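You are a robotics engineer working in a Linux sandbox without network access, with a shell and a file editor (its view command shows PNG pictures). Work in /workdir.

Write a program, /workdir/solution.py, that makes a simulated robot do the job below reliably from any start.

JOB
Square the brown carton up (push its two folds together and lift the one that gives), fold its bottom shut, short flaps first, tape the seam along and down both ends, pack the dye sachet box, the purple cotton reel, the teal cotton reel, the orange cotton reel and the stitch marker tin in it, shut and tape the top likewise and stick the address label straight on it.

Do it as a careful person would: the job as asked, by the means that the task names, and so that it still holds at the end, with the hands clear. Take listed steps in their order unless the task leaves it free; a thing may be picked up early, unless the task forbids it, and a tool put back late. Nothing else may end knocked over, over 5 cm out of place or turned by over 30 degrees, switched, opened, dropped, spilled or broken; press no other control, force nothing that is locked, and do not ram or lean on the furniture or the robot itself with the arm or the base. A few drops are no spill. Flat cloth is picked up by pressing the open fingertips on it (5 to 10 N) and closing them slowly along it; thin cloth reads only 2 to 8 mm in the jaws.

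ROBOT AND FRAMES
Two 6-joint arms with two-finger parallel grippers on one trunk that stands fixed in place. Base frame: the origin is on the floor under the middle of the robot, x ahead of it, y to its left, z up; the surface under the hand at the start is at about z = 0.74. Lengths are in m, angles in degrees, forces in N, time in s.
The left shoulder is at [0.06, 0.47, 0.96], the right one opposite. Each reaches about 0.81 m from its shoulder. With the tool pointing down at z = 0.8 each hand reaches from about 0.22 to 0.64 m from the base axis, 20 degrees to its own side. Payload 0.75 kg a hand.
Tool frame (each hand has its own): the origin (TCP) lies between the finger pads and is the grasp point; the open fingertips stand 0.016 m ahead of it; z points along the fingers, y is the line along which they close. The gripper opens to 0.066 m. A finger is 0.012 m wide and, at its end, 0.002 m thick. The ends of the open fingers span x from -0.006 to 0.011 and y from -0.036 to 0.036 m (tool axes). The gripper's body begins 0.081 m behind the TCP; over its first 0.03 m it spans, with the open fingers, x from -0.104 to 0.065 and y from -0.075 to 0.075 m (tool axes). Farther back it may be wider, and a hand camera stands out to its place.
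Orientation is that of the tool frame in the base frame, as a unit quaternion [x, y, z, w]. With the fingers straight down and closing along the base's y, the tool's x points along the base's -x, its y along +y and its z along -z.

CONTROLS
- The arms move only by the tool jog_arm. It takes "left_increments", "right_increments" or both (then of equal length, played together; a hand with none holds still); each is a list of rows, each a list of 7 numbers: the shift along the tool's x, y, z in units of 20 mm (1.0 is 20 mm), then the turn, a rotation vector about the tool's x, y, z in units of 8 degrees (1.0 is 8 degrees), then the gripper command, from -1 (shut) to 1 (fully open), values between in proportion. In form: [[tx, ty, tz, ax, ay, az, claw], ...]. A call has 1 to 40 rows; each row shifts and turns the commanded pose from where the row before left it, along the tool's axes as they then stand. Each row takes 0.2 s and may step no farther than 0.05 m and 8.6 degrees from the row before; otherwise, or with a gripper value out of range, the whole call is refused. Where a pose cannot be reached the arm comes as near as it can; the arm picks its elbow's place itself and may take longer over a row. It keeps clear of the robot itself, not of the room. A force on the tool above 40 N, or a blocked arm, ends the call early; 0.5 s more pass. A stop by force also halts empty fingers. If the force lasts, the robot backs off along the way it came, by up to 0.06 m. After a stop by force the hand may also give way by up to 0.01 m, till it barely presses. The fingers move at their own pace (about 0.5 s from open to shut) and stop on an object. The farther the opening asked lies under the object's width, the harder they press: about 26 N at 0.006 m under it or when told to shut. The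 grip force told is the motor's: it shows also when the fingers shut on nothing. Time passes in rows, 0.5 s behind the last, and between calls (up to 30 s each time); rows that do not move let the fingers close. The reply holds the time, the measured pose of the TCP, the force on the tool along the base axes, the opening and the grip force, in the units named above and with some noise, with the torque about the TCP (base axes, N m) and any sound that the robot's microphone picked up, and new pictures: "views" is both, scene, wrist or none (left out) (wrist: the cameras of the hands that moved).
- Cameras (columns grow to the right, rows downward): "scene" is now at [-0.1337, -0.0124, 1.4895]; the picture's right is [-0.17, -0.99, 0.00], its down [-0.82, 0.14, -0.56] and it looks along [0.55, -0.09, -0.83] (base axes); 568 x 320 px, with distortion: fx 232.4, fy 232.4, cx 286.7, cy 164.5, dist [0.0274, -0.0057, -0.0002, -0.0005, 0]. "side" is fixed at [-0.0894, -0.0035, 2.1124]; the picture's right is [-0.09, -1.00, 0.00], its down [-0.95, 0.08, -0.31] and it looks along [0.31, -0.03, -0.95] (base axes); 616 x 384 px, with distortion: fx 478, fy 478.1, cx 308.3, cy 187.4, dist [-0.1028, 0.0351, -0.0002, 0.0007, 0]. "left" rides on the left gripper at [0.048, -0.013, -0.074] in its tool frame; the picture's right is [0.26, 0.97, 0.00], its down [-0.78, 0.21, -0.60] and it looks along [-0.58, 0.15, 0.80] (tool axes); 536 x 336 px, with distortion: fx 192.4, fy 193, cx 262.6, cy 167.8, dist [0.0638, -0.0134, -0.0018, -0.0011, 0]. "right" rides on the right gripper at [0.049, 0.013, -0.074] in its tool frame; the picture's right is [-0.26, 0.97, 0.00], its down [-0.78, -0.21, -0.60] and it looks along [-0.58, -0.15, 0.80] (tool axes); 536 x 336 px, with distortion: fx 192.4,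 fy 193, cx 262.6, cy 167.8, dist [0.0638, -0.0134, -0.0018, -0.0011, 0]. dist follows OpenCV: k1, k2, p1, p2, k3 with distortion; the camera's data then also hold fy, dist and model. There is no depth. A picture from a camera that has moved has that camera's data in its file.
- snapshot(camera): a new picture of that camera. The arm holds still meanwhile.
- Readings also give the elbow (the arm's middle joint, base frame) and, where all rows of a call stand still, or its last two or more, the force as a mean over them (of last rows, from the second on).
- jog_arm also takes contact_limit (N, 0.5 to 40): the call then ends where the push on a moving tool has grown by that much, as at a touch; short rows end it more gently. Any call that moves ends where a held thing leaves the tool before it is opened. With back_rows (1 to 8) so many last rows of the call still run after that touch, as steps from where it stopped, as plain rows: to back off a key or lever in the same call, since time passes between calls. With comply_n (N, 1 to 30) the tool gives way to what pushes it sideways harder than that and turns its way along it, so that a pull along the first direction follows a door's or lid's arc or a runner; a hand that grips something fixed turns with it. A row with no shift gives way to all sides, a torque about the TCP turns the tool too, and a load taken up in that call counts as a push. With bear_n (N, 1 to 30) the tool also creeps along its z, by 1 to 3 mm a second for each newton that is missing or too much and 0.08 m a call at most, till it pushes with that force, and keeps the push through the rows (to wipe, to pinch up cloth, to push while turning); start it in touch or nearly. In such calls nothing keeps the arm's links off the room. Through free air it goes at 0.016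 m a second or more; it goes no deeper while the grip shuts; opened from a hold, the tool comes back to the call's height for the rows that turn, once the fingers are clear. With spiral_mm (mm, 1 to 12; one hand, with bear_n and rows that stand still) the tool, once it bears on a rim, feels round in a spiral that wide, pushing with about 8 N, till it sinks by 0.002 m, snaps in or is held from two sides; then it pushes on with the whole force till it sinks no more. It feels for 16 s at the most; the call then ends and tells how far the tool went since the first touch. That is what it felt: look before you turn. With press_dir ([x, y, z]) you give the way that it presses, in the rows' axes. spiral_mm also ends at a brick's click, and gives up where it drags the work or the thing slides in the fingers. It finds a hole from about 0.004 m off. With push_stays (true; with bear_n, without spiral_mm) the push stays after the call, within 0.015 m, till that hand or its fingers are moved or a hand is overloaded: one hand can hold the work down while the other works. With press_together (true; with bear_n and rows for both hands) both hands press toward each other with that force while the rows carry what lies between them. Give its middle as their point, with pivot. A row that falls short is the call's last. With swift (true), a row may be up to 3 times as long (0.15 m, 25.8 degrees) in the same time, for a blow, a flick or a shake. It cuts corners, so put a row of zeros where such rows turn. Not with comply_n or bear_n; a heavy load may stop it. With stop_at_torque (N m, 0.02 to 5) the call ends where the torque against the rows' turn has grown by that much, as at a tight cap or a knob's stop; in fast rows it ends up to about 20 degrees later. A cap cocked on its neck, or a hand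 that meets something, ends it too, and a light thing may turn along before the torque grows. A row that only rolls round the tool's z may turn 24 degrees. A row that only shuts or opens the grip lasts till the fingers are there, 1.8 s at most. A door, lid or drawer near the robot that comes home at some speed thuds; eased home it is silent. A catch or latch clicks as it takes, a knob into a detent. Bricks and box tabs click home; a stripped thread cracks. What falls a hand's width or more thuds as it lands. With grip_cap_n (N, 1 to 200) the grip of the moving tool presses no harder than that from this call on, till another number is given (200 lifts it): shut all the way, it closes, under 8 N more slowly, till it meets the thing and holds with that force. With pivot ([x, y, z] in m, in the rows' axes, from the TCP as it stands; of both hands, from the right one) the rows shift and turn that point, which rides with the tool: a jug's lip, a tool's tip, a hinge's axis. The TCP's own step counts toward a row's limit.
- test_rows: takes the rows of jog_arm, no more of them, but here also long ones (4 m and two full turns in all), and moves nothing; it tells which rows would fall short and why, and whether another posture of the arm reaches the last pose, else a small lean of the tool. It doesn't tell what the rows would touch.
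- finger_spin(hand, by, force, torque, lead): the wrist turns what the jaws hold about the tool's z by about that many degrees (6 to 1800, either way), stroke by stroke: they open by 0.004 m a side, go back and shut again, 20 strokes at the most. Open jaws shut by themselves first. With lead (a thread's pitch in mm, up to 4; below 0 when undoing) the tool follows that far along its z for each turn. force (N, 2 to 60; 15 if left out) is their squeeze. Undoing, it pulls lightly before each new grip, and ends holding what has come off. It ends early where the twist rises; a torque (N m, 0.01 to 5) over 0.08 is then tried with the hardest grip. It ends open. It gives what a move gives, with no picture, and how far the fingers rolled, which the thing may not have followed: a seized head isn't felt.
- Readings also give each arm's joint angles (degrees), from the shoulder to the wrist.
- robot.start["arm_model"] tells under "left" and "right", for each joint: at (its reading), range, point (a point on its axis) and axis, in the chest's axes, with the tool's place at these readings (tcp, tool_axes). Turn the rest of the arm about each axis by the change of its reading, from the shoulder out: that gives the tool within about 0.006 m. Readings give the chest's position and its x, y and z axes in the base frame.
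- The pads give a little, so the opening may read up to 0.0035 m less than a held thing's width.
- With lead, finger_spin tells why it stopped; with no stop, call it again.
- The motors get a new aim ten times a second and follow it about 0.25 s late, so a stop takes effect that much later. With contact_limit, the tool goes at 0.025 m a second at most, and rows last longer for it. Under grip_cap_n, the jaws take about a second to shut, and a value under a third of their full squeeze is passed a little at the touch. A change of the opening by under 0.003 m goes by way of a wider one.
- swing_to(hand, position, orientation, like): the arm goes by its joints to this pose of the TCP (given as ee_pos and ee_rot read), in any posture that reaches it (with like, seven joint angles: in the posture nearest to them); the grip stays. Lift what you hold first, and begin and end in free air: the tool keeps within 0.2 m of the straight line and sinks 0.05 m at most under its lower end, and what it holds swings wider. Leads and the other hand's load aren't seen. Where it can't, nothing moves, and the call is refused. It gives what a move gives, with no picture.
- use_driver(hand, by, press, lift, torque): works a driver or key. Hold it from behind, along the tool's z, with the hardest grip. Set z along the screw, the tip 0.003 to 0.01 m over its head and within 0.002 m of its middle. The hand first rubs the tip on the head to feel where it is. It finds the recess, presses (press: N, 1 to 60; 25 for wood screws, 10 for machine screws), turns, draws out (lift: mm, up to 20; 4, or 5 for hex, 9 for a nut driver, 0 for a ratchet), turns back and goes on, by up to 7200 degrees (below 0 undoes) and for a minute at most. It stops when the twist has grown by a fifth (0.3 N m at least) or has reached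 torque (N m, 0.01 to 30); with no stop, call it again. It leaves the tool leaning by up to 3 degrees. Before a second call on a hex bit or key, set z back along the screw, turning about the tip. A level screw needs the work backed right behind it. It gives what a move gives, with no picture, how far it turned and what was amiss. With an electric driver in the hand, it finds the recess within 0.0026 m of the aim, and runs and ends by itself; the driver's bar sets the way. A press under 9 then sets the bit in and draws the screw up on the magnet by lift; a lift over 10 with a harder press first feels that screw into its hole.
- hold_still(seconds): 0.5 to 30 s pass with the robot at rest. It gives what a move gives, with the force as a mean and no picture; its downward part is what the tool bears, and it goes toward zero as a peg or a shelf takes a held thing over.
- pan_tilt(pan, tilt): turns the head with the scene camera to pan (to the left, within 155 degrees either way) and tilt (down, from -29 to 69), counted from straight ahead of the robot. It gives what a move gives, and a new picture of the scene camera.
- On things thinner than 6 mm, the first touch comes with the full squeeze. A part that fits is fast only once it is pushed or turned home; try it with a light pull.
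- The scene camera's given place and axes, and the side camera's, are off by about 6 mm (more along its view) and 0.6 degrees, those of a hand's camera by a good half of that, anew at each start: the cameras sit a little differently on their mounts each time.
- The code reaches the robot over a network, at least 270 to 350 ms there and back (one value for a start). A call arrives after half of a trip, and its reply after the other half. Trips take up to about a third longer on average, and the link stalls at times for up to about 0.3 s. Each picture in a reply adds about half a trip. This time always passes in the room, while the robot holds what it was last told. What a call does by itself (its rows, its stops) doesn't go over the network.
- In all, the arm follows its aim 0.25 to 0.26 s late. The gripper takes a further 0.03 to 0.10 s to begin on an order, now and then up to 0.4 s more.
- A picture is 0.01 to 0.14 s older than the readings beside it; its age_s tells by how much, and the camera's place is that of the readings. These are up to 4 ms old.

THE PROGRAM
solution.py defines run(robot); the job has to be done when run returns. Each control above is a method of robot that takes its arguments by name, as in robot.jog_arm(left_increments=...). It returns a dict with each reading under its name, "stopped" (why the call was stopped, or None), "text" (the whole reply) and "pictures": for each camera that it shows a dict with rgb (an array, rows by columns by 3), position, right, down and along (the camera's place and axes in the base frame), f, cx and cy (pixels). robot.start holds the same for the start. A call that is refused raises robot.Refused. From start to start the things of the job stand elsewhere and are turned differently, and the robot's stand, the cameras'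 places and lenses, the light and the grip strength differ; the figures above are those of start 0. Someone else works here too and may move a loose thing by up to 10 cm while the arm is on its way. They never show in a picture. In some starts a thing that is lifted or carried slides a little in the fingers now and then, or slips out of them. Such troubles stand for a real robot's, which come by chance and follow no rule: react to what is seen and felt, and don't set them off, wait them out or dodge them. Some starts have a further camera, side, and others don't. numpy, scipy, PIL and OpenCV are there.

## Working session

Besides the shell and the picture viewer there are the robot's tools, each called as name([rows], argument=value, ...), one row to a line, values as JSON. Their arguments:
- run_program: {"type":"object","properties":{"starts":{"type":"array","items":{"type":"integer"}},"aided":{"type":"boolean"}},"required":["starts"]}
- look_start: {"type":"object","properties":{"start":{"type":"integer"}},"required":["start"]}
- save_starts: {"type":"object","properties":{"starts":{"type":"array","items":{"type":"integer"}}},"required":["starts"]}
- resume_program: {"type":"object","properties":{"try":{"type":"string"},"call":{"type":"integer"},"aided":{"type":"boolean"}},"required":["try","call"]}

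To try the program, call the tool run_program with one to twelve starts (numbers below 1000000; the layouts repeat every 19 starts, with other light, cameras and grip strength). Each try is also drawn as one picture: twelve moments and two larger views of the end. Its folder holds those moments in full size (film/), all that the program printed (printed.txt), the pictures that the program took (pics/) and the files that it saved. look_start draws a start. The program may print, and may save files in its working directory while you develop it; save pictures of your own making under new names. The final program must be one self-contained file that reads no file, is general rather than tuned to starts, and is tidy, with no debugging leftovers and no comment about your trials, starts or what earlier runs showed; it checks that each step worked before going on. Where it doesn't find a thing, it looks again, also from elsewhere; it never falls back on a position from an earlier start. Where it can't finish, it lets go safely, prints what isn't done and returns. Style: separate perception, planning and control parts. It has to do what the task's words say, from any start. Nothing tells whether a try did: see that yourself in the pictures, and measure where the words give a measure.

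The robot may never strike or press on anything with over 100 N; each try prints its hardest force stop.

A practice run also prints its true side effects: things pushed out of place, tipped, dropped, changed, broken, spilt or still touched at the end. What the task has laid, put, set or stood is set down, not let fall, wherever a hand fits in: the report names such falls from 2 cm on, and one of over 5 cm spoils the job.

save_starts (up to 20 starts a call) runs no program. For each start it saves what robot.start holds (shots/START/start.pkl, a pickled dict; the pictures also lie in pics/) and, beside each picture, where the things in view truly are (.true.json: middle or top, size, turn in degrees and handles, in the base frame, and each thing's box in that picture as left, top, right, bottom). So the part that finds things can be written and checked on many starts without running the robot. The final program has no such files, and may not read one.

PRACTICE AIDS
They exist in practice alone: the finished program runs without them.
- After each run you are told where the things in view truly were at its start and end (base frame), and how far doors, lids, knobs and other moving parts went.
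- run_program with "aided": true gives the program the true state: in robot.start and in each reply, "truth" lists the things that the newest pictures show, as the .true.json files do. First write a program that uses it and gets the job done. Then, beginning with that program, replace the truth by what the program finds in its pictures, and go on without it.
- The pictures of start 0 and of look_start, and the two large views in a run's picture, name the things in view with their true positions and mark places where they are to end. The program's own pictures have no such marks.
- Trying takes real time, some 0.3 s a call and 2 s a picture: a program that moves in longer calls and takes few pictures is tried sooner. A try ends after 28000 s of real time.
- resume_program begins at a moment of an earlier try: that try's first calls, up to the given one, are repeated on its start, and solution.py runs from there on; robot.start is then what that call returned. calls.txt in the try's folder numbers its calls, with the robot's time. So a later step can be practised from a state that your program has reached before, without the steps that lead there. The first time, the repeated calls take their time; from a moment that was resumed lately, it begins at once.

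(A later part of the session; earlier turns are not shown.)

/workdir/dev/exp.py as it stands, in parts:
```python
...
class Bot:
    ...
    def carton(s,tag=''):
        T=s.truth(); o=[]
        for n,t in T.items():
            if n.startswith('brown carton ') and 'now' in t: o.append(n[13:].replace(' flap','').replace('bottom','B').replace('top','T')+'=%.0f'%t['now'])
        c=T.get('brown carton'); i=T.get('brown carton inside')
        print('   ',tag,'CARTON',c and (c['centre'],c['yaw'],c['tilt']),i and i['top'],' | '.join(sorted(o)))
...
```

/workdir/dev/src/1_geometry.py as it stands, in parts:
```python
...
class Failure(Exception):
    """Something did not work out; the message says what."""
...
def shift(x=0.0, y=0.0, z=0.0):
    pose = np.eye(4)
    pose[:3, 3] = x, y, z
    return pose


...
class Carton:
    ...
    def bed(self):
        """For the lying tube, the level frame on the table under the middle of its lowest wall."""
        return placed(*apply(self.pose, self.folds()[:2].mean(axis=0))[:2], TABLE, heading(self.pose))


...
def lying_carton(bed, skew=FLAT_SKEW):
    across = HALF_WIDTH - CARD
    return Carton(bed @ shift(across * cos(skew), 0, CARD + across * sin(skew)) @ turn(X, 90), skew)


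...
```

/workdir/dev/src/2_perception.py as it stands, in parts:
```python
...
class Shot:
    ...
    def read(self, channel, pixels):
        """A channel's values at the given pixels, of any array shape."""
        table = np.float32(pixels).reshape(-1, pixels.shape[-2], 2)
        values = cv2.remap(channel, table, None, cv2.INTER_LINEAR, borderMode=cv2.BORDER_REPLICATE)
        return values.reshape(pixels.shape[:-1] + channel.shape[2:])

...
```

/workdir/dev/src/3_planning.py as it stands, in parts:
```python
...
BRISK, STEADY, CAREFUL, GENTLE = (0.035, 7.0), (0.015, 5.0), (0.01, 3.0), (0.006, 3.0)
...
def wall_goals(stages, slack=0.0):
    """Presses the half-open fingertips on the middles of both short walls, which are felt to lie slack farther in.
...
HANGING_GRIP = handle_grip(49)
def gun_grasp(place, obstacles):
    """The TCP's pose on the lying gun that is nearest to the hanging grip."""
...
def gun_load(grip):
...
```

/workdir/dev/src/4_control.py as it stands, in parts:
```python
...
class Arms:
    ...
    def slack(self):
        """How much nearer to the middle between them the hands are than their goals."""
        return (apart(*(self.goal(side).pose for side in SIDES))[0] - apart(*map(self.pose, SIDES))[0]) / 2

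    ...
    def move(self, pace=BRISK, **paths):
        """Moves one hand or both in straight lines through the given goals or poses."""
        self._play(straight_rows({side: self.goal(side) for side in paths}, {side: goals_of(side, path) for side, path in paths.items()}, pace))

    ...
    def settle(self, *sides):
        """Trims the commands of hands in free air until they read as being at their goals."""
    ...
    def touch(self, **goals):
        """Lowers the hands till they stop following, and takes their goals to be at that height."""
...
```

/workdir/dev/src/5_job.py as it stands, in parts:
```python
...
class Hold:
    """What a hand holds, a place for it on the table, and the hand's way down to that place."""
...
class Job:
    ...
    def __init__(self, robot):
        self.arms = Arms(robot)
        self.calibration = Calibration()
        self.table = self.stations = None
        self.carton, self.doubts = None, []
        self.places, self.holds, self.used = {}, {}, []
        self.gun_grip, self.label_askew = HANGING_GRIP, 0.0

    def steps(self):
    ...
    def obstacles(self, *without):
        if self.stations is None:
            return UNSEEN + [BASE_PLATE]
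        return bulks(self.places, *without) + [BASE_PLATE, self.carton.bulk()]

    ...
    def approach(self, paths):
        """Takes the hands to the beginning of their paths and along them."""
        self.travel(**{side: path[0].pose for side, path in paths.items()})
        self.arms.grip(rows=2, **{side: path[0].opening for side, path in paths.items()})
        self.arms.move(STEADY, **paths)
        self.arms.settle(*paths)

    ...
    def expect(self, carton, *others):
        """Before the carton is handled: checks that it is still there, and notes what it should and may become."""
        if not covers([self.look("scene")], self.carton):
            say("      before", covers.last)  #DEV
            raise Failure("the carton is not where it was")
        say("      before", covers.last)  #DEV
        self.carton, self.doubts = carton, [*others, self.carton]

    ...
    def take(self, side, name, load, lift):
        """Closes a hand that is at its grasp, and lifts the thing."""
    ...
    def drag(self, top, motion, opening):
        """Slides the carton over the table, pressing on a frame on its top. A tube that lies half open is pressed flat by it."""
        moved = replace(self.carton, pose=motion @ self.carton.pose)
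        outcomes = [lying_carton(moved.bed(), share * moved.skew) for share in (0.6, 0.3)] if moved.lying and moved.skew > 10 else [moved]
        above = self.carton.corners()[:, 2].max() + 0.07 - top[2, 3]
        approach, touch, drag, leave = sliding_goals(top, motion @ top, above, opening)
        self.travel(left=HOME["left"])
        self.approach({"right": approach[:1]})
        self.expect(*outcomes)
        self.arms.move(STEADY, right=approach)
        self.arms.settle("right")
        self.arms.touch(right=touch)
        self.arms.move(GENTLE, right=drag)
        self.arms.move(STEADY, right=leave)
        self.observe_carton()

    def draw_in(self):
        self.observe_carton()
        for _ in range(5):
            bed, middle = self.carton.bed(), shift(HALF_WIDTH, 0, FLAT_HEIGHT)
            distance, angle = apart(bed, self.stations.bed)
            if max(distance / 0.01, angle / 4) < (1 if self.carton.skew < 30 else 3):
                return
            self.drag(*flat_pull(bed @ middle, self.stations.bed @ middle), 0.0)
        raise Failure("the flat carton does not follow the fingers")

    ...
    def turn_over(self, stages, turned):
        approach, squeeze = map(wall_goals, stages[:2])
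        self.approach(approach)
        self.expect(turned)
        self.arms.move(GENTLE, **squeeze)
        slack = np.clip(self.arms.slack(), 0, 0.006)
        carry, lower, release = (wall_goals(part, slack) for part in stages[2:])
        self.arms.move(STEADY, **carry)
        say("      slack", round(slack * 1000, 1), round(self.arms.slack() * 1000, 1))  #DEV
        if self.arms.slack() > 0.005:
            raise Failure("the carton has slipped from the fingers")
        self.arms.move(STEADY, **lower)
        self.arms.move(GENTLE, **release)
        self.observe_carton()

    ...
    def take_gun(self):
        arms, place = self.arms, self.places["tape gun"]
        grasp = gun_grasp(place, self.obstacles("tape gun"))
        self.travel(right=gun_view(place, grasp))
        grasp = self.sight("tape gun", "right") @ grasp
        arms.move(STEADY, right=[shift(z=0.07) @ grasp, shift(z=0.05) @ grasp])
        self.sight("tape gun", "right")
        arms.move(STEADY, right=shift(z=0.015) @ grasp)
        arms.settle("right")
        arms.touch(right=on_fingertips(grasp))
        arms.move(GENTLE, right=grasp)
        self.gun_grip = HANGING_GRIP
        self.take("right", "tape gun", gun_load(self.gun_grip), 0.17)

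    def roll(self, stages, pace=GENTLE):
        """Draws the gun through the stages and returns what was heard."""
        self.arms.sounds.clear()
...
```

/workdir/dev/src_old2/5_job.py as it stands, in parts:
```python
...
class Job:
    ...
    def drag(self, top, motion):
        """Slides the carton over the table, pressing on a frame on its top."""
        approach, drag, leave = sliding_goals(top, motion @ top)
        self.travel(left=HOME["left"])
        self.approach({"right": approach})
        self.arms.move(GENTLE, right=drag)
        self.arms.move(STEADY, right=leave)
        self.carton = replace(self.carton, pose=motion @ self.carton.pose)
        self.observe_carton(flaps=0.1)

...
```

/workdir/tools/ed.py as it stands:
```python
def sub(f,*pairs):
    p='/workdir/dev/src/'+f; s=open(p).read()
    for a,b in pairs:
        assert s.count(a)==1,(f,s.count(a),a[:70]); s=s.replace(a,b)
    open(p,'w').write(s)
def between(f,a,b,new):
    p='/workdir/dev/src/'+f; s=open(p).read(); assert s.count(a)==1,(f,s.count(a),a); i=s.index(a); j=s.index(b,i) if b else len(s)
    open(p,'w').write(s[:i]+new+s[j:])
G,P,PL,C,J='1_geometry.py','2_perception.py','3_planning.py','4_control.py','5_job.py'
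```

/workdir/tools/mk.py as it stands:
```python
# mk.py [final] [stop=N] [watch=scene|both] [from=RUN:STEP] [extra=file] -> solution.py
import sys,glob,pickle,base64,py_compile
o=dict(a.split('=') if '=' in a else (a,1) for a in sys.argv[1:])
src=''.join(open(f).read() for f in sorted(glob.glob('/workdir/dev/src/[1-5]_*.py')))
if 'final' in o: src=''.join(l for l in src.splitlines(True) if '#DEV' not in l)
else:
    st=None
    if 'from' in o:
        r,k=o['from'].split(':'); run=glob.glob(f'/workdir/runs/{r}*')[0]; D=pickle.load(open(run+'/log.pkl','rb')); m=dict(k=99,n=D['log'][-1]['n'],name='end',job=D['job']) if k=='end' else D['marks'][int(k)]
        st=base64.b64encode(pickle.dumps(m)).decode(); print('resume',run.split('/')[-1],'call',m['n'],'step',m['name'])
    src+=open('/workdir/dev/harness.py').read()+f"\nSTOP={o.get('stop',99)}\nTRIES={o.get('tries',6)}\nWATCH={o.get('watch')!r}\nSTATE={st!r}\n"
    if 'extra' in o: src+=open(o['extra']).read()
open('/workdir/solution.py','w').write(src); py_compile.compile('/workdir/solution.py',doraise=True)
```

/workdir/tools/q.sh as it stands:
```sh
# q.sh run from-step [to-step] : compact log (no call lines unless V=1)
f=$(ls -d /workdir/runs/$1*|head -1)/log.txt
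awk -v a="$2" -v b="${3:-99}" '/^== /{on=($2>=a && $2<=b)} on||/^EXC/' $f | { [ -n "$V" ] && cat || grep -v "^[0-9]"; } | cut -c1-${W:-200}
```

resume_program(try="083_start4", call=193, aided=true)

```text
start 4: the program ran to its end; ended at 572 s after 70 calls; force stops 3, the hardest at 50 N; side effects: none; picture: runs/090_start4/film.png
truly, at the start (base frame, m): dye sachet box middle [0.397, 0.239, 0.755], turned -101.0 degrees; brown carton inside top [0.294, -0.227, 0.818], turned -73.0 degrees; purple cotton reel middle [0.323, -0.002, 0.761], turned -87.0 degrees; teal cotton reel middle [0.276, 0.072, 0.761], turned -81.0 degrees; orange cotton reel middle [0.405, 0.013, 0.761], turned -78.0 degrees; stitch marker tin middle [0.485, 0.241, 0.753], turned 11.0 degrees; address label middle [0.497, 0.077, 0.815], turned -97.0 degrees; brown carton left wall middle [0.327, -0.181, 0.748], turned to 2.0 degrees (shut 90.0, open 0.0); brown carton left top flap middle [0.408, -0.157, 0.748], turned to 0.0 degrees (shut 90.0, open 0.0); brown carton front top flap middle [0.422, -0.189, 0.742], turned to 0.0 degrees (shut 90.0, open 0.0); label feeder middle [0.523, 0.073, 0.777], turned -97.0 degrees; brown carton left bottom flap middle [0.245, -0.205, 0.748], turned to 0.0 degrees (shut 90.0, open 0.0); brown carton front bottom flap middle [0.251, -0.24, 0.742], turned to 0.0 degrees (shut 90.0, open 0.0); brown carton back wall middle [0.379, -0.358, 0.751], turned to 178.0 degrees (shut 90.0, open 0.0); brown carton back top flap middle [0.465, -0.333, 0.751], turned to 0.0 degrees (shut 90.0, open 0.0); brown carton back bottom flap middle [0.294, -0.384, 0.751], turned to 0.0 degrees (shut 90.0, open 0.0)
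truly, at the end (base frame, m): brown carton middle [0.353, -0.107, 0.742], turned -103.0 degrees; dye sachet box middle [0.397, 0.239, 0.755], turned -101.0 degrees; brown carton inside top [0.31, -0.098, 0.818], turned -103.0 degrees; purple cotton reel middle [0.563, 0.186, 0.761], turned -132.0 degrees; teal cotton reel middle [0.582, 0.277, 0.761], turned -66.0 degrees; orange cotton reel middle [0.446, 0.157, 0.761], turned -124.0 degrees; stitch marker tin middle [0.485, 0.241, 0.753], turned 11.0 degrees; address label middle [0.497, 0.077, 0.815], turned -97.0 degrees; brown carton back wall middle [0.349, -0.125, 0.894], turned to 97.0 degrees (shut 90.0, open 0.0); brown carton back bottom flap middle [0.262, -0.105, 0.894], turned to 0.1 degrees (shut 90.0, open 0.0); brown carton right wall middle [0.326, -0.225, 0.818], turned to 83.0 degrees (shut 90.0, open 0.0); brown carton right bottom flap middle [0.244, -0.207, 0.818], turned to 0.1 degrees (shut 90.0, open 0.0); brown carton back top flap middle [0.436, -0.145, 0.894], turned to 0.2 degrees (shut 90.0, open 0.0); brown carton front bottom flap middle [0.266, -0.088, 0.743], turned to 1.3 degrees (shut 90.0, open 0.0); brown carton left wall middle [0.376, -0.007, 0.818], turned to 83.0 degrees (shut 90.0, open 0.0); brown carton left bottom flap middle [0.293, 0.012, 0.818], turned to 0.0 degrees (shut 90.0, open 0.0)
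truly, parts that move: brown carton left wall turns from 90 (shut) to 0 (open) degrees: 2 at the start, 2 to 135 on the way, 83 at the end; brown carton left top flap turns from 90 (shut) to 0 (open) degrees: 0 at the start, 0 to 0 on the way, 0 at the end; brown carton front top flap turns from 90 (shut) to 0 (open) degrees: 0 at the start, 0 to 0.5 on the way, 0.5 at the end; brown carton left bottom flap turns from 90 (shut) to 0 (open) degrees: 0 at the start, 0 to 0 on the way, 0 at the end; brown carton front bottom flap turns from 90 (shut) to 0 (open) degrees: 0 at the start, 0 to 1.3 on the way, 1.3 at the end; brown carton back wall turns from 90 (shut) to 0 (open) degrees: 178 at the start, 45 to 178 on the way, 97 at the end; brown carton back top flap turns from 90 (shut) to 0 (open) degrees: 0 at the start, 0 to 0.2 on the way, 0.2 at the end; brown carton back bottom flap turns from 90 (shut) to 0 (open) degrees: 0 at the start, 0 to 0.1 on the way, 0.1 at the end
Trying again: stopped in row 9 (right hand): the force on the tool passed its limit at 50 N (the readings are from after the stop).
Trying again: stopped in row 9 (right hand): the force on the tool passed its limit at 49 N (the readings are from after the stop).
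```

```bash
cd /workdir; tools/q.sh 090 0 99 | grep -v "lane\|TEXT heard\|>> roller\|None 0" | cut -c1-150 | head -40; grep -v "^[0-9]" runs/090*/log.txt | cut -c1-150 | head -60
```

```text
EXC Failure stopped in row 10 (right hand): the force on the tool passed its limit at 44 N (the readings are from after the stop) @ persist:1943 erect
      TRUE in [0.304, -0.097, 0.818] yaw -103.0 tilt 0 bW=109 lW=71
      TRUE in [0.304, -0.097, 0.818] yaw -103.0 tilt 0 
      TRUE in [0.304, -0.097, 0.818] yaw -103.0 tilt 0 bW=109 lW=71
      TRUE in [0.304, -0.097, 0.818] yaw -103.0 tilt 0 bW=109 lW=71 rW=71
      confirm in 0.999 around 0.09 245 0.96
   carton [ 0.3424 -0.1253  0.8139] -102.3 70.9 [0. 0. 0. 0.]
    address label None 0.31
      confirm in 0.999 around 0.11 246 0.96
   carton [ 0.3424 -0.1254  0.8139] -102.3 70.9 [0. 0. 0. 0.]
    address label None 0.31
      before in 0.999 around 0.01
    TEXT stopped in row 9 (right hand): the force on the tool passed its limit at 50 N (the readings are from after the stop); the commanded pose is n
      TRUE in [0.305, -0.097, 0.818] yaw -103.0 tilt 0 bW=105 lW=75 rW=75
PRINT Trying again: stopped in row 9 (right hand): the force on the tool passed its limit at 50 N (the readings are from after the stop).
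   @ erect:2249 square:2218 draw_in:2214
      TRUE in [0.305, -0.097, 0.818] yaw -103.0 tilt 0 rW=75
      TRUE in [0.305, -0.097, 0.818] yaw -103.0 tilt 0 bW=105 lW=75 rW=75
      confirm in 0.915 around 0.48 71 0.73
      confirm in 0.774 around 0.62 44 0.79
      confirm in 0.999 around 0.10 200 0.97
   carton [ 0.3451 -0.1193  0.8155] -102.3 75.0 [0. 0. 0. 0.]
    tape gun None 0.32
      confirm in 0.999 around 0.11 256 0.95
   carton [ 0.3443 -0.1206  0.8154] -102.2 74.9 [0. 0. 0. 0.]
    address label None 0.32
      before in 0.999 around 0.04
    TEXT stopped in row 9 (right hand): the force on the tool passed its limit at 49 N (the readings are from after the stop); the commanded pose is n
      TRUE in [0.308, -0.097, 0.818] yaw -103.0 tilt 0 bW=100 lW=80 rW=80
PRINT Trying again: stopped in row 9 (right hand): the force on the tool passed its limit at 49 N (the readings are from after the stop).
   @ erect:2249 square:2218 draw_in:2214
      TRUE in [0.308, -0.097, 0.818] yaw -103.0 tilt 0 rW=79
      TRUE in [0.308, -0.097, 0.818] yaw -103.0 tilt 0 bW=101 lW=79 rW=79
      confirm in 0.869 around 0.50 71 0.93
      confirm in 0.781 around 0.60 58 0.85
      confirm in 0.999 around 0.09 180 0.91
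   carton [ 0.3498 -0.1154  0.8166] -102.2 79.0 [0. 0. 0. 0.]
    tape gun None 0.32
      confirm in 1.000 around 0.12 266 0.98
   carton [ 0.3486 -0.1155  0.8167] -101.9 79.1 [0. 0. 0. 0.]
      before in 0.999 around 0.08
    TEXT stopped in row 10 (right hand): the force on the tool passed its limit at 44 N (the readings are from after the stop); the commanded pose is 
      TRUE in [0.31, -0.098, 0.818] yaw -103.0 tilt 0 bW=93 lW=87 rW=87
EXC Failure stopped in row 10 (right hand): the force on the tool passed its limit at 44 N (the readings are from after the stop) @ persist:1943 erect
```

```bash
cd /workdir; python3 - <<'E'
exec(open('/workdir/tools/ed.py').read())
sub(J,('''        self.approach({"right": approach[:1]})
        self.expect(*outcomes)
        self.arms.move(STEADY, right=approach)
        self.arms.settle("right")
        self.arms.touch(right=touch)
''','''        self.approach({"right": approach})
        self.expect(replace(self.carton, pose=motion @ self.carton.pose))
        self.arms.touch(right=touch)
'''),
('''        """Slides the carton over the table, pressing on a frame on its top. A tube that lies half open is pressed flat by it."""
        moved = replace(self.carton, pose=motion @ self.carton.pose)
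        outcomes = [lying_carton(moved.bed(), share * moved.skew) for share in (0.6, 0.3)] if moved.lying and moved.skew > 10 else [moved]
''','''        """Slides the carton over the table, pressing on a frame on its top."""
'''),
('''            if max(distance / 0.01, angle / 4) < (1 if self.carton.skew < 30 else 3):
''','''            if self.carton.skew > 10 or distance < 0.01 and angle < 4:
'''),
('''        slack = np.clip(self.arms.slack(), 0, 0.006)
        carry, lower, release = (wall_goals(part, slack) for part in stages[2:])
''','''        slack = max(self.arms.slack(), 0)
        if slack > 0.0065:
            raise Failure("the carton's walls gave way")
        carry, lower, release = (wall_goals(part, slack) for part in stages[2:])
'''))
sub(J,('''        self.gun_grip, self.label_askew = HANGING_GRIP, 0.0
''','''        self.gun_grip, self.gun_home, self.label_askew = HANGING_GRIP, None, 0.0
'''),
('''        self.gun_grip = HANGING_GRIP
        self.take("right", "tape gun", gun_load(self.gun_grip), 0.17)
''','''        self.gun_grip = HANGING_GRIP
        self.take("right", "tape gun", gun_load(self.gun_grip), 0.17)
        grasp = gun_grasp(self.gun_home, self.obstacles())
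        self.holds["right"] = Hold("tape gun", self.gun_home, [shift(z=0.17) @ grasp, grasp])
'''),
('''        arms.move(STEADY, right=shift(z=0.015) @ grasp)
''','''        if self.gun_home is None:
            self.gun_home = self.places["tape gun"]
        arms.move(STEADY, right=shift(z=0.015) @ grasp)
'''))
E
python3 tools/mk.py tries=4
```

```text
(no output)
```

run_program(starts=[4,9,17,18,13,3,16,21], aided=true)

```text
start 4: the program ran to its end; ended at 1263 s after 555 calls; force stops 0; side effects: none; picture: runs/091_start4/film.png
truly, at the start (base frame, m): dye sachet box middle [0.397, 0.239, 0.755], turned -101.0 degrees; brown carton inside top [0.294, -0.227, 0.818], turned -73.0 degrees; purple cotton reel middle [0.323, -0.002, 0.761], turned -87.0 degrees; teal cotton reel middle [0.276, 0.072, 0.761], turned -81.0 degrees; orange cotton reel middle [0.405, 0.013, 0.761], turned -78.0 degrees; stitch marker tin middle [0.485, 0.241, 0.753], turned 11.0 degrees; address label middle [0.497, 0.077, 0.815], turned -97.0 degrees; brown carton left wall middle [0.327, -0.181, 0.748], turned to 2.0 degrees (shut 90.0, open 0.0); brown carton left top flap middle [0.408, -0.157, 0.748], turned to 0.0 degrees (shut 90.0, open 0.0); brown carton front top flap middle [0.422, -0.189, 0.742], turned to 0.0 degrees (shut 90.0, open 0.0); label feeder middle [0.523, 0.073, 0.777], turned -97.0 degrees; brown carton left bottom flap middle [0.245, -0.205, 0.748], turned to 0.0 degrees (shut 90.0, open 0.0); brown carton front bottom flap middle [0.251, -0.24, 0.742], turned to 0.0 degrees (shut 90.0, open 0.0); brown carton back wall middle [0.379, -0.358, 0.751], turned to 178.0 degrees (shut 90.0, open 0.0); brown carton back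 top flap middle [0.465, -0.333, 0.751], turned to 0.0 degrees (shut 90.0, open 0.0); brown carton back bottom flap middle [0.294, -0.384, 0.751], turned to 0.0 degrees (shut 90.0, open 0.0)
truly, at the end (base frame, m): dye sachet box middle [0.313, -0.118, 0.762], turned -125.0 degrees; brown carton inside top [0.356, -0.104, 0.748], turned -36.0 degrees; purple cotton reel middle [0.345, -0.158, 0.766], turned 171.0 degrees; teal cotton reel middle [0.383, -0.105, 0.767], turned -19.0 degrees; orange cotton reel middle [0.364, -0.051, 0.767], turned -9.0 degrees; stitch marker tin middle [0.375, -0.075, 0.801], turned 96.0 degrees; address label middle [0.497, 0.077, 0.815], turned -97.0 degrees; red tape gun middle [0.335, -0.385, 0.767], turned 46.0 degrees
truly, parts that move: brown carton left wall turns from 90 (shut) to 0 (open) degrees: 2 at the start, 2 to 135 on the way, 87.5 at the end; brown carton left top flap turns from 90 (shut) to 0 (open) degrees: 0 at the start, -0.1 to 172 on the way, 103.7 at the end; brown carton front top flap turns from 90 (shut) to 0 (open) degrees: 0 at the start, -73.8 to 90.7 on the way, 90.7 at the end; brown carton left bottom flap turns from 90 (shut) to 0 (open) degrees: 0 at the start, 0 to 172 on the way, 89.7 at the end; brown carton front bottom flap turns from 90 (shut) to 0 (open) degrees: 0 at the start, -1.5 to 90.7 on the way, 90.1 at the end; brown carton back wall turns from 90 (shut) to 0 (open) degrees: 178 at the start, 45 to 178 on the way, 92.5 at the end; brown carton back top flap turns from 90 (shut) to 0 (open) degrees: 0 at the start, -78.1 to 90.7 on the way, 90.4 at the end; brown carton back bottom flap turns from 90 (shut) to 0 (open) degrees: 0 at the start, -1.5 to 90.7 on the way, 90 at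 the end
Trying again: the purple cotton reel is not where it was.
Trying again: the purple cotton reel is not where it was.
Trying again: stopped in row 24 (right hand): the held thing left the tool.
The tape gun has slipped from the fingers.
Trying again: the tape gun is nowhere to be seen.
Trying again: the tape gun is nowhere to be seen.

start 9: the program ran to its end; ended at 1043 s after 430 calls; force stops 0; side effects: none; picture: runs/091_start9/film.png
truly, at the start (base frame, m): dye sachet box middle [0.258, 0.37, 0.755], turned -95.0 degrees; brown carton inside top [0.297, -0.045, 0.818], turned -90.0 degrees; purple cotton reel middle [0.348, 0.229, 0.761], turned -4.0 degrees; teal cotton reel middle [0.403, 0.117, 0.761], turned 169.0 degrees; orange cotton reel middle [0.293, 0.116, 0.761], turned 87.0 degrees; stitch marker tin middle [0.363, 0.39, 0.753], turned 113.0 degrees; address label middle [0.462, 0.23, 0.815], turned -90.0 degrees; label feeder middle [0.488, 0.23, 0.777], turned -90.0 degrees; brown carton left wall middle [0.342, -0.01, 0.748], turned to 2.0 degrees (shut 90.0, open 0.0); brown carton left top flap middle [0.427, -0.01, 0.748], turned to 0.0 degrees (shut 90.0, open 0.0); brown carton left bottom flap middle [0.257, -0.01, 0.748], turned to 0.0 degrees (shut 90.0, open 0.0); brown carton front top flap middle [0.431, -0.045, 0.742], turned to 0.0 degrees (shut 90.0, open 0.0); brown carton front bottom flap middle [0.253, -0.045, 0.742], turned to 0.0 degrees (shut 90.0, open 0.0); brown carton back wall middle [0.342, -0.195, 0.751], turned to 178.0 degrees (shut 90.0, open 0.0); brown carton back top flap middle [0.431, -0.195, 0.751], turned to 0.0 degrees (shut 90.0, open 0.0); brown carton back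 bottom flap middle [0.253, -0.195, 0.751], turned to 0.0 degrees (shut 90.0, open 0.0)
truly, at the end (base frame, m): brown carton middle [0.395, -0.042, 0.792], turned -34.0 degrees; dye sachet box middle [0.315, -0.119, 0.761], turned -122.0 degrees; brown carton inside top [0.352, -0.106, 0.748], turned -34.0 degrees; purple cotton reel middle [0.35, -0.158, 0.767], turned -129.0 degrees; teal cotton reel middle [0.381, -0.106, 0.767], turned -84.0 degrees; orange cotton reel middle [0.36, -0.052, 0.767], turned 168.0 degrees; stitch marker tin middle [0.368, -0.08, 0.801], turned 125.0 degrees; address label middle [0.371, -0.077, 0.845], turned -124.0 degrees; red tape gun middle [0.378, -0.454, 0.769], turned 10.0 degrees
truly, parts that move: brown carton left wall turns from 90 (shut) to 0 (open) degrees: 2 at the start, 2 to 135 on the way, 87.4 at the end; brown carton left top flap turns from 90 (shut) to 0 (open) degrees: 0 at the start, 0 to 172 on the way, 103.7 at the end; brown carton left bottom flap turns from 90 (shut) to 0 (open) degrees: 0 at the start, 0 to 172 on the way, 89.8 at the end; brown carton front top flap turns from 90 (shut) to 0 (open) degrees: 0 at the start, -73.8 to 90.7 on the way, 90.7 at the end; brown carton front bottom flap turns from 90 (shut) to 0 (open) degrees: 0 at the start, -1.4 to 90.7 on the way, 90.1 at the end; brown carton back wall turns from 90 (shut) to 0 (open) degrees: 178 at the start, 45 to 178 on the way, 92.6 at the end; brown carton back top flap turns from 90 (shut) to 0 (open) degrees: 0 at the start, -75.1 to 90.7 on the way, 90.7 at the end; brown carton back bottom flap turns from 90 (shut) to 0 (open) degrees: 0 at the start, -1.5 to 90.7 on the way, 90.1 at the end

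start 17: the program ran to its end; ended at 1146 s after 490 calls; force stops 0; side effects: none; picture: runs/091_start17/film.png
truly, at the start (base frame, m): brown carton middle [0.375, -0.176, 0.742], turned -87.0 degrees; dye sachet box middle [0.454, 0.089, 0.755], turned 164.0 degrees; brown carton inside top [0.33, -0.179, 0.818], turned -87.0 degrees; purple cotton reel middle [0.359, 0.183, 0.761], turned 49.0 degrees; teal cotton reel middle [0.449, 0.201, 0.761], turned -4.0 degrees; orange cotton reel middle [0.566, 0.244, 0.761], turned 87.0 degrees; stitch marker tin middle [0.347, 0.038, 0.753], turned -125.0 degrees; address label middle [0.588, 0.122, 0.815], turned -110.0 degrees; brown carton left wall middle [0.373, -0.141, 0.748], turned to 2.0 degrees (shut 90.0, open 0.0); brown carton left bottom flap middle [0.288, -0.146, 0.748], turned to 0.0 degrees (shut 90.0, open 0.0); brown carton front bottom flap middle [0.286, -0.181, 0.742], turned to 0.0 degrees (shut 90.0, open 0.0); brown carton left top flap middle [0.458, -0.136, 0.748], turned to 0.0 degrees (shut 90.0, open 0.0); brown carton front top flap middle [0.464, -0.171, 0.742], turned to 0.0 degrees (shut 90.0, open 0.0); label feeder middle [0.613, 0.113, 0.777], turned -110.0 degrees; brown carton back wall middle [0.384, -0.326, 0.751], turned to 178.0 degrees (shut 90.0, open 0.0); brown carton back bottom flap middle [0.295, -0.331, 0.751], turned to 0.0 degrees (shut 90.0, open 0.0)
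truly, at the end (base frame, m): brown carton middle [0.391, -0.038, 0.792], turned -33.0 degrees; dye sachet box middle [0.309, -0.117, 0.761], turned 58.0 degrees; brown carton inside top [0.349, -0.102, 0.748], turned -33.0 degrees; purple cotton reel middle [0.345, -0.155, 0.767], turned -43.0 degrees; teal cotton reel middle [0.376, -0.104, 0.767], turned 75.0 degrees; orange cotton reel middle [0.356, -0.054, 0.767], turned -154.0 degrees; stitch marker tin middle [0.365, -0.08, 0.801], turned 8.0 degrees; address label middle [0.366, -0.077, 0.845], turned -123.0 degrees; red tape gun middle [0.475, -0.59, 0.769], turned -8.0 degrees
truly, parts that move: brown carton left wall turns from 90 (shut) to 0 (open) degrees: 2 at the start, 2 to 135 on the way, 87.5 at the end; brown carton left bottom flap turns from 90 (shut) to 0 (open) degrees: 0 at the start, 0 to 172 on the way, 89.8 at the end; brown carton front bottom flap turns from 90 (shut) to 0 (open) degrees: 0 at the start, -1.3 to 90.7 on the way, 90.1 at the end; brown carton left top flap turns from 90 (shut) to 0 (open) degrees: 0 at the start, -3.2 to 172 on the way, 103.7 at the end; brown carton front top flap turns from 90 (shut) to 0 (open) degrees: 0 at the start, -73.8 to 90.7 on the way, 90.7 at the end; brown carton back wall turns from 90 (shut) to 0 (open) degrees: 178 at the start, 45 to 178 on the way, 92.5 at the end; brown carton back bottom flap turns from 90 (shut) to 0 (open) degrees: 0 at the start, -0.3 to 90.7 on the way, 90.1 at the end; brown carton back top flap turns from 90 (shut) to 0 (open) degrees: 0 at the start, -76.4 to 90.7 on the way, 90.3 at the end
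Trying again: stopped in row 11 (right hand): the held thing left the tool.
The tape gun has slipped from the fingers.

start 18: the program ran to its end; ended at 1279 s after 550 calls; force stops 0; side effects: none; picture: runs/091_start18/film.png
truly, at the start (base frame, m): brown carton middle [0.314, -0.103, 0.742], turned -99.0 degrees; dye sachet box middle [0.238, 0.268, 0.755], turned -109.0 degrees; brown carton inside top [0.27, -0.096, 0.818], turned -99.0 degrees; purple cotton reel middle [0.237, 0.088, 0.761], turned -87.0 degrees; teal cotton reel middle [0.388, 0.237, 0.761], turned 24.0 degrees; orange cotton reel middle [0.377, 0.098, 0.761], turned 18.0 degrees; stitch marker tin middle [0.265, 0.168, 0.753], turned -7.0 degrees; address label middle [0.526, 0.14, 0.815], turned -89.0 degrees; brown carton left wall middle [0.32, -0.068, 0.748], turned to 2.0 degrees (shut 90.0, open 0.0); brown carton left top flap middle [0.403, -0.082, 0.748], turned to 0.0 degrees (shut 90.0, open 0.0); brown carton front top flap middle [0.401, -0.117, 0.742], turned to 0.0 degrees (shut 90.0, open 0.0); brown carton left bottom flap middle [0.236, -0.055, 0.748], turned to 0.0 degrees (shut 90.0, open 0.0); brown carton front bottom flap middle [0.226, -0.089, 0.742], turned to 0.0 degrees (shut 90.0, open 0.0); brown carton back wall middle [0.29, -0.251, 0.751], turned to 178.0 degrees (shut 90.0, open 0.0); brown carton back top flap middle [0.377, -0.265, 0.751], turned to 0.0 degrees (shut 90.0, open 0.0); brown carton back bottom flap middle [0.202, -0.236, 0.751], turned to 0.0 degrees (shut 90.0, open 0.0)
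truly, at the end (base frame, m): brown carton middle [0.392, -0.02, 0.792], turned -42.0 degrees; dye sachet box middle [0.3, -0.085, 0.761], turned -133.0 degrees; brown carton inside top [0.34, -0.076, 0.748], turned -42.0 degrees; purple cotton reel middle [0.329, -0.13, 0.767], turned -9.0 degrees; teal cotton reel middle [0.365, -0.088, 0.767], turned 79.0 degrees; orange cotton reel middle [0.361, -0.038, 0.765], turned 159.0 degrees; stitch marker tin middle [0.363, -0.062, 0.8], turned 9.0 degrees; address label middle [0.361, -0.053, 0.845], turned -132.0 degrees; red tape gun middle [0.383, -0.55, 0.769], turned 15.0 degrees
truly, parts that move: brown carton left wall turns from 90 (shut) to 0 (open) degrees: 2 at the start, 2 to 135 on the way, 87.6 at the end; brown carton left top flap turns from 90 (shut) to 0 (open) degrees: 0 at the start, 0 to 169.3 on the way, 103 at the end; brown carton front top flap turns from 90 (shut) to 0 (open) degrees: 0 at the start, -75.5 to 90.7 on the way, 90.7 at the end; brown carton left bottom flap turns from 90 (shut) to 0 (open) degrees: 0 at the start, 0 to 172 on the way, 89.7 at the end; brown carton front bottom flap turns from 90 (shut) to 0 (open) degrees: 0 at the start, 0 to 90.7 on the way, 90 at the end; brown carton back wall turns from 90 (shut) to 0 (open) degrees: 178 at the start, 45 to 178 on the way, 92.4 at the end; brown carton back top flap turns from 90 (shut) to 0 (open) degrees: 0 at the start, -77 to 90.7 on the way, 90.4 at the end; brown carton back bottom flap turns from 90 (shut) to 0 (open) degrees: 0 at the start, 0 to 90.7 on the way, 90 at the end
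Trying again: the tape does not run along the seam and down both ends.

start 13: the program ran to its end; ended at 442 s after 204 calls; force stops 0; side effects: none; picture: runs/091_start13/film.png
truly, at the start (base frame, m): brown carton middle [0.336, -0.261, 0.742], turned -90.0 degrees; dye sachet box middle [0.304, 0.121, 0.755], turned 20.0 degrees; brown carton inside top [0.291, -0.261, 0.818], turned -90.0 degrees; purple cotton reel middle [0.333, -0.08, 0.761], turned 81.0 degrees; teal cotton reel middle [0.295, 0.229, 0.761], turned -146.0 degrees; orange cotton reel middle [0.408, 0.098, 0.761], turned 88.0 degrees; stitch marker tin middle [0.255, -0.018, 0.753], turned -139.0 degrees; address label middle [0.476, -0.028, 0.815], turned -83.0 degrees; label feeder middle [0.502, -0.025, 0.777], turned -83.0 degrees; brown carton left wall middle [0.336, -0.226, 0.748], turned to 2.0 degrees (shut 90.0, open 0.0); brown carton back wall middle [0.335, -0.411, 0.751], turned to 178.0 degrees (shut 90.0, open 0.0); brown carton front top flap middle [0.424, -0.261, 0.742], turned to 0.0 degrees (shut 90.0, open 0.0); brown carton left top flap middle [0.421, -0.226, 0.748], turned to 0.0 degrees (shut 90.0, open 0.0); brown carton back top flap middle [0.424, -0.411, 0.751], turned to 0.0 degrees (shut 90.0, open 0.0); brown carton front bottom flap middle [0.247, -0.26, 0.742], turned to 0.0 degrees (shut 90.0, open 0.0); brown carton left bottom flap middle [0.251, -0.225, 0.748], turned to 0.0 degrees (shut 90.0, open 0.0)
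truly, at the end (base frame, m): brown carton middle [0.313, -0.175, 0.779], turned -88.0 degrees; dye sachet box middle [0.393, 0.2, 0.755], turned -90.0 degrees; brown carton inside top [0.269, -0.203, 0.851], turned -88.0 degrees; purple cotton reel middle [0.483, 0.198, 0.761], turned 111.0 degrees; teal cotton reel middle [0.295, 0.229, 0.761], turned -146.0 degrees; orange cotton reel middle [0.48, 0.109, 0.761], turned 89.0 degrees; stitch marker tin middle [0.557, 0.156, 0.753], turned -8.0 degrees; address label middle [0.476, -0.028, 0.815], turned -83.0 degrees; brown carton back wall middle [0.316, -0.278, 0.893], turned to 113.0 degrees (shut 90.0, open 0.0); brown carton back bottom flap middle [0.227, -0.281, 0.892], turned to 1.3 degrees (shut 90.0, open 0.0); brown carton back top flap middle [0.405, -0.276, 0.893], turned to 0.1 degrees (shut 90.0, open 0.0); brown carton left wall middle [0.311, -0.122, 0.875], turned to 67.0 degrees (shut 90.0, open 0.0); brown carton left top flap middle [0.396, -0.119, 0.876], turned to -1.4 degrees (shut 90.0, open 0.0); brown carton left bottom flap middle [0.226, -0.125, 0.875], turned to 0.0 degrees (shut 90.0, open 0.0); brown carton right wall middle [0.317, -0.331, 0.797], turned to 67.0 degrees (shut 90.0, open 0.0); brown carton right bottom flap middle [0.233, -0.334, 0.797], turned to 0.0 degrees (shut 90.0, open 0.0)
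truly, parts that move: brown carton left wall turns from 90 (shut) to 0 (open) degrees: 2 at the start, 2 to 135 on the way, 67 at the end; brown carton back wall turns from 90 (shut) to 0 (open) degrees: 178 at the start, 45 to 178 on the way, 113 at the end; brown carton front top flap turns from 90 (shut) to 0 (open) degrees: 0 at the start, 0 to 1.2 on the way, 1.2 at the end; brown carton left top flap turns from 90 (shut) to 0 (open) degrees: 0 at the start, -1.4 to 0 on the way, -1.4 at the end; brown carton back top flap turns from 90 (shut) to 0 (open) degrees: 0 at the start, 0 to 0.1 on the way, 0.1 at the end; brown carton front bottom flap turns from 90 (shut) to 0 (open) degrees: 0 at the start, 0 to 0.9 on the way, 0.9 at the end; brown carton left bottom flap turns from 90 (shut) to 0 (open) degrees: 0 at the start, 0 to 0 on the way, 0 at the end; brown carton back bottom flap turns from 90 (shut) to 0 (open) degrees: 0 at the start, -0.6 to 1.3 on the way, 1.3 at the end
Trying again: the carton did not stay square.
Trying again: the carton is not to be seen as it should be.
Trying again: the carton is not to be seen as it should be.

start 3: the program ran to its end; ended at 1233 s after 543 calls; force stops 0; side effects: none; picture: runs/091_start3/film.png
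truly, at the start (base frame, m): brown carton middle [0.342, -0.245, 0.742], turned -90.0 degrees; dye sachet box middle [0.337, 0.106, 0.755], turned 144.0 degrees; brown carton inside top [0.297, -0.245, 0.818], turned -90.0 degrees; purple cotton reel middle [0.311, 0.19, 0.761], turned -174.0 degrees; teal cotton reel middle [0.237, 0.03, 0.761], turned -80.0 degrees; orange cotton reel middle [0.364, -0.047, 0.761], turned -165.0 degrees; stitch marker tin middle [0.432, -0.097, 0.753], turned 177.0 degrees; address label middle [0.462, 0.03, 0.815], turned -90.0 degrees; label feeder middle [0.488, 0.03, 0.777], turned -90.0 degrees; brown carton back wall middle [0.342, -0.395, 0.751], turned to 178.0 degrees (shut 90.0, open 0.0); brown carton back top flap middle [0.431, -0.395, 0.751], turned to 0.0 degrees (shut 90.0, open 0.0); brown carton front top flap middle [0.431, -0.245, 0.742], turned to 0.0 degrees (shut 90.0, open 0.0); brown carton left wall middle [0.342, -0.21, 0.748], turned to 2.0 degrees (shut 90.0, open 0.0); brown carton left top flap middle [0.427, -0.21, 0.748], turned to 0.0 degrees (shut 90.0, open 0.0); brown carton back bottom flap middle [0.253, -0.395, 0.751], turned to 0.0 degrees (shut 90.0, open 0.0); brown carton front bottom flap middle [0.253, -0.245, 0.742], turned to 0.0 degrees (shut 90.0, open 0.0)
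truly, at the end (base frame, m): brown carton middle [0.394, -0.106, 0.792], turned -34.0 degrees; dye sachet box middle [0.312, -0.183, 0.761], turned 57.0 degrees; brown carton inside top [0.351, -0.17, 0.748], turned -34.0 degrees; purple cotton reel middle [0.349, -0.22, 0.767], turned -148.0 degrees; teal cotton reel middle [0.378, -0.171, 0.767], turned 135.0 degrees; orange cotton reel middle [0.361, -0.122, 0.767], turned -28.0 degrees; stitch marker tin middle [0.368, -0.149, 0.801], turned 173.0 degrees; address label middle [0.367, -0.144, 0.845], turned -126.0 degrees; red tape gun middle [0.373, -0.634, 0.769], turned 22.0 degrees; brown carton back top flap middle [0.335, -0.205, 0.843], turned to 90.5 degrees (shut 90.0, open 0.0); brown carton back wall middle [0.314, -0.237, 0.792], turned to 92.5 degrees (shut 90.0, open 0.0); brown carton right top flap middle [0.416, -0.214, 0.829], turned to 104.6 degrees (shut 90.0, open 0.0)
truly, parts that move: brown carton back wall turns from 90 (shut) to 0 (open) degrees: 178 at the start, 45 to 178 on the way, 92.5 at the end; brown carton back top flap turns from 90 (shut) to 0 (open) degrees: 0 at the start, -78.3 to 90.7 on the way, 90.5 at the end; brown carton front top flap turns from 90 (shut) to 0 (open) degrees: 0 at the start, -74.7 to 90.7 on the way, 90.7 at the end; brown carton left wall turns from 90 (shut) to 0 (open) degrees: 2 at the start, 2 to 135 on the way, 87.5 at the end; brown carton left top flap turns from 90 (shut) to 0 (open) degrees: 0 at the start, 0 to 172 on the way, 105.3 at the end; brown carton back bottom flap turns from 90 (shut) to 0 (open) degrees: 0 at the start, 0 to 90.7 on the way, 90.1 at the end; brown carton front bottom flap turns from 90 (shut) to 0 (open)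 degrees: 0 at the start, 0 to 90.7 on the way, 90.1 at the end; brown carton left bottom flap turns from 90 (shut) to 0 (open) degrees: 0 at the start, 0 to 172 on the way, 89.8 at the end

start 16: the program ran to its end; ended at 1322 s after 576 calls; force stops 0; side effects: none; picture: runs/091_start16/film.png
truly, at the start (base frame, m): brown carton middle [0.343, -0.254, 0.742], turned -86.0 degrees; dye sachet box middle [0.274, 0.121, 0.755], turned -52.0 degrees; brown carton inside top [0.299, -0.257, 0.818], turned -86.0 degrees; purple cotton reel middle [0.356, -0.051, 0.761], turned 141.0 degrees; teal cotton reel middle [0.42, 0.211, 0.761], turned 5.0 degrees; orange cotton reel middle [0.364, 0.099, 0.761], turned 16.0 degrees; stitch marker tin middle [0.263, -0.082, 0.753], turned 171.0 degrees; address label middle [0.525, -0.014, 0.815], turned -74.0 degrees; brown carton back wall middle [0.353, -0.404, 0.751], turned to 178.0 degrees (shut 90.0, open 0.0); brown carton back top flap middle [0.442, -0.398, 0.751], turned to 0.0 degrees (shut 90.0, open 0.0); brown carton left wall middle [0.341, -0.219, 0.748], turned to 2.0 degrees (shut 90.0, open 0.0); brown carton front top flap middle [0.432, -0.248, 0.742], turned to 0.0 degrees (shut 90.0, open 0.0); brown carton left top flap middle [0.426, -0.213, 0.748], turned to 0.0 degrees (shut 90.0, open 0.0); brown carton back bottom flap middle [0.264, -0.409, 0.751], turned to 0.0 degrees (shut 90.0, open 0.0); brown carton front bottom flap middle [0.255, -0.26, 0.742], turned to 0.0 degrees (shut 90.0, open 0.0); brown carton left bottom flap middle [0.256, -0.225, 0.748], turned to 0.0 degrees (shut 90.0, open 0.0)
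truly, at the end (base frame, m): brown carton middle [0.405, -0.156, 0.792], turned -42.0 degrees; dye sachet box middle [0.315, -0.221, 0.761], turned -132.0 degrees; brown carton inside top [0.353, -0.212, 0.748], turned -42.0 degrees; purple cotton reel middle [0.344, -0.262, 0.767], turned 98.0 degrees; teal cotton reel middle [0.384, -0.215, 0.767], turned 55.0 degrees; orange cotton reel middle [0.371, -0.162, 0.767], turned 140.0 degrees; stitch marker tin middle [0.374, -0.192, 0.801], turned -19.0 degrees; address label middle [0.401, -0.225, 0.845], turned -146.0 degrees; red tape gun middle [0.368, -0.689, 0.769], turned 18.0 degrees; brown carton back top flap middle [0.332, -0.245, 0.843], turned to 90.5 degrees (shut 90.0, open 0.0); brown carton right top flap middle [0.41, -0.266, 0.83], turned to 103.9 degrees (shut 90.0, open 0.0); brown carton back wall middle [0.306, -0.273, 0.792], turned to 92.5 degrees (shut 90.0, open 0.0); brown carton right wall middle [0.438, -0.29, 0.792], turned to 87.5 degrees (shut 90.0, open 0.0)
truly, parts that move: brown carton back wall turns from 90 (shut) to 0 (open) degrees: 178 at the start, 45 to 178 on the way, 92.5 at the end; brown carton back top flap turns from 90 (shut) to 0 (open) degrees: 0 at the start, -78.6 to 90.7 on the way, 90.5 at the end; brown carton left wall turns from 90 (shut) to 0 (open) degrees: 2 at the start, 2 to 135.1 on the way, 87.5 at the end; brown carton front top flap turns from 90 (shut) to 0 (open) degrees: 0 at the start, -74.3 to 90.7 on the way, 90.7 at the end; brown carton left top flap turns from 90 (shut) to 0 (open) degrees: 0 at the start, 0 to 172 on the way, 104.2 at the end; brown carton back bottom flap turns from 90 (shut) to 0 (open) degrees: 0 at the start, 0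 to 90.7 on the way, 90 at the end; brown carton front bottom flap turns from 90 (shut) to 0 (open) degrees: 0 at the start, 0 to 90.7 on the way, 90 at the end; brown carton left bottom flap turns from 90 (shut) to 0 (open) degrees: 0 at the start, 0 to 172 on the way, 89.7 at the end
Trying again: the dye sachet box is not where it was.
Trying again: stopped in row 7 (left hand): the held thing left the tool.
The orange cotton reel has slipped from the fingers.
The label does not lie straight on the carton.

start 21: the program ran to its end; ended at 1085 s after 473 calls; force stops 0; side effects: none; picture: runs/091_start21/film.png
truly, at the start (base frame, m): brown carton middle [0.374, -0.109, 0.742], turned -90.0 degrees; dye sachet box middle [0.275, 0.239, 0.755], turned -164.0 degrees; brown carton inside top [0.329, -0.109, 0.818], turned -90.0 degrees; purple cotton reel middle [0.298, 0.109, 0.761], turned 97.0 degrees; teal cotton reel middle [0.398, 0.306, 0.761], turned -82.0 degrees; orange cotton reel middle [0.381, 0.105, 0.761], turned -106.0 degrees; stitch marker tin middle [0.467, 0.058, 0.753], turned 30.0 degrees; address label middle [0.462, 0.18, 0.815], turned -90.0 degrees; label feeder middle [0.488, 0.18, 0.777], turned -90.0 degrees; brown carton left bottom flap middle [0.289, -0.074, 0.748], turned to 0.0 degrees (shut 90.0, open 0.0); brown carton left wall middle [0.374, -0.074, 0.748], turned to 2.0 degrees (shut 90.0, open 0.0); brown carton front bottom flap middle [0.285, -0.109, 0.742], turned to 0.0 degrees (shut 90.0, open 0.0); brown carton back bottom flap middle [0.286, -0.259, 0.751], turned to 0.0 degrees (shut 90.0, open 0.0); brown carton back wall middle [0.375, -0.259, 0.751], turned to 178.0 degrees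 (shut 90.0, open 0.0); brown carton left top flap middle [0.459, -0.073, 0.748], turned to 0.0 degrees (shut 90.0, open 0.0); brown carton front top flap middle [0.463, -0.108, 0.742], turned to 0.0 degrees (shut 90.0, open 0.0)
truly, at the end (base frame, m): brown carton middle [0.398, -0.028, 0.792], turned -39.0 degrees; dye sachet box middle [0.309, -0.095, 0.761], turned -130.0 degrees; brown carton inside top [0.349, -0.087, 0.748], turned -39.0 degrees; purple cotton reel middle [0.341, -0.139, 0.767], turned 43.0 degrees; teal cotton reel middle [0.375, -0.091, 0.767], turned -32.0 degrees; orange cotton reel middle [0.363, -0.039, 0.767], turned -12.0 degrees; stitch marker tin middle [0.365, -0.07, 0.801], turned 111.0 degrees; address label middle [0.371, -0.063, 0.845], turned -129.0 degrees; red tape gun middle [0.38, -0.507, 0.769], turned 9.0 degrees
truly, parts that move: brown carton left bottom flap turns from 90 (shut) to 0 (open) degrees: 0 at the start, 0 to 172 on the way, 89.7 at the end; brown carton left wall turns from 90 (shut) to 0 (open) degrees: 2 at the start, 2 to 135 on the way, 87.5 at the end; brown carton front bottom flap turns from 90 (shut) to 0 (open) degrees: 0 at the start, -0.2 to 90.7 on the way, 90.1 at the end; brown carton back bottom flap turns from 90 (shut) to 0 (open) degrees: 0 at the start, 0 to 90.7 on the way, 90 at the end; brown carton back wall turns from 90 (shut) to 0 (open) degrees: 178 at the start, 45 to 178 on the way, 92.5 at the end; brown carton left top flap turns from 90 (shut) to 0 (open) degrees: 0 at the start, 0 to 172 on the way, 103.9 at the end; brown carton front top flap turns from 90 (shut) to 0 (open) degrees: 0 at the start, -76 to 90.7 on the way, 90.7 at the end; brown carton back top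 flap turns from 90 (shut) to 0 (open) degrees: 0 at the start, -77.4 to 90.7 on the way, 90.5 at the end
```

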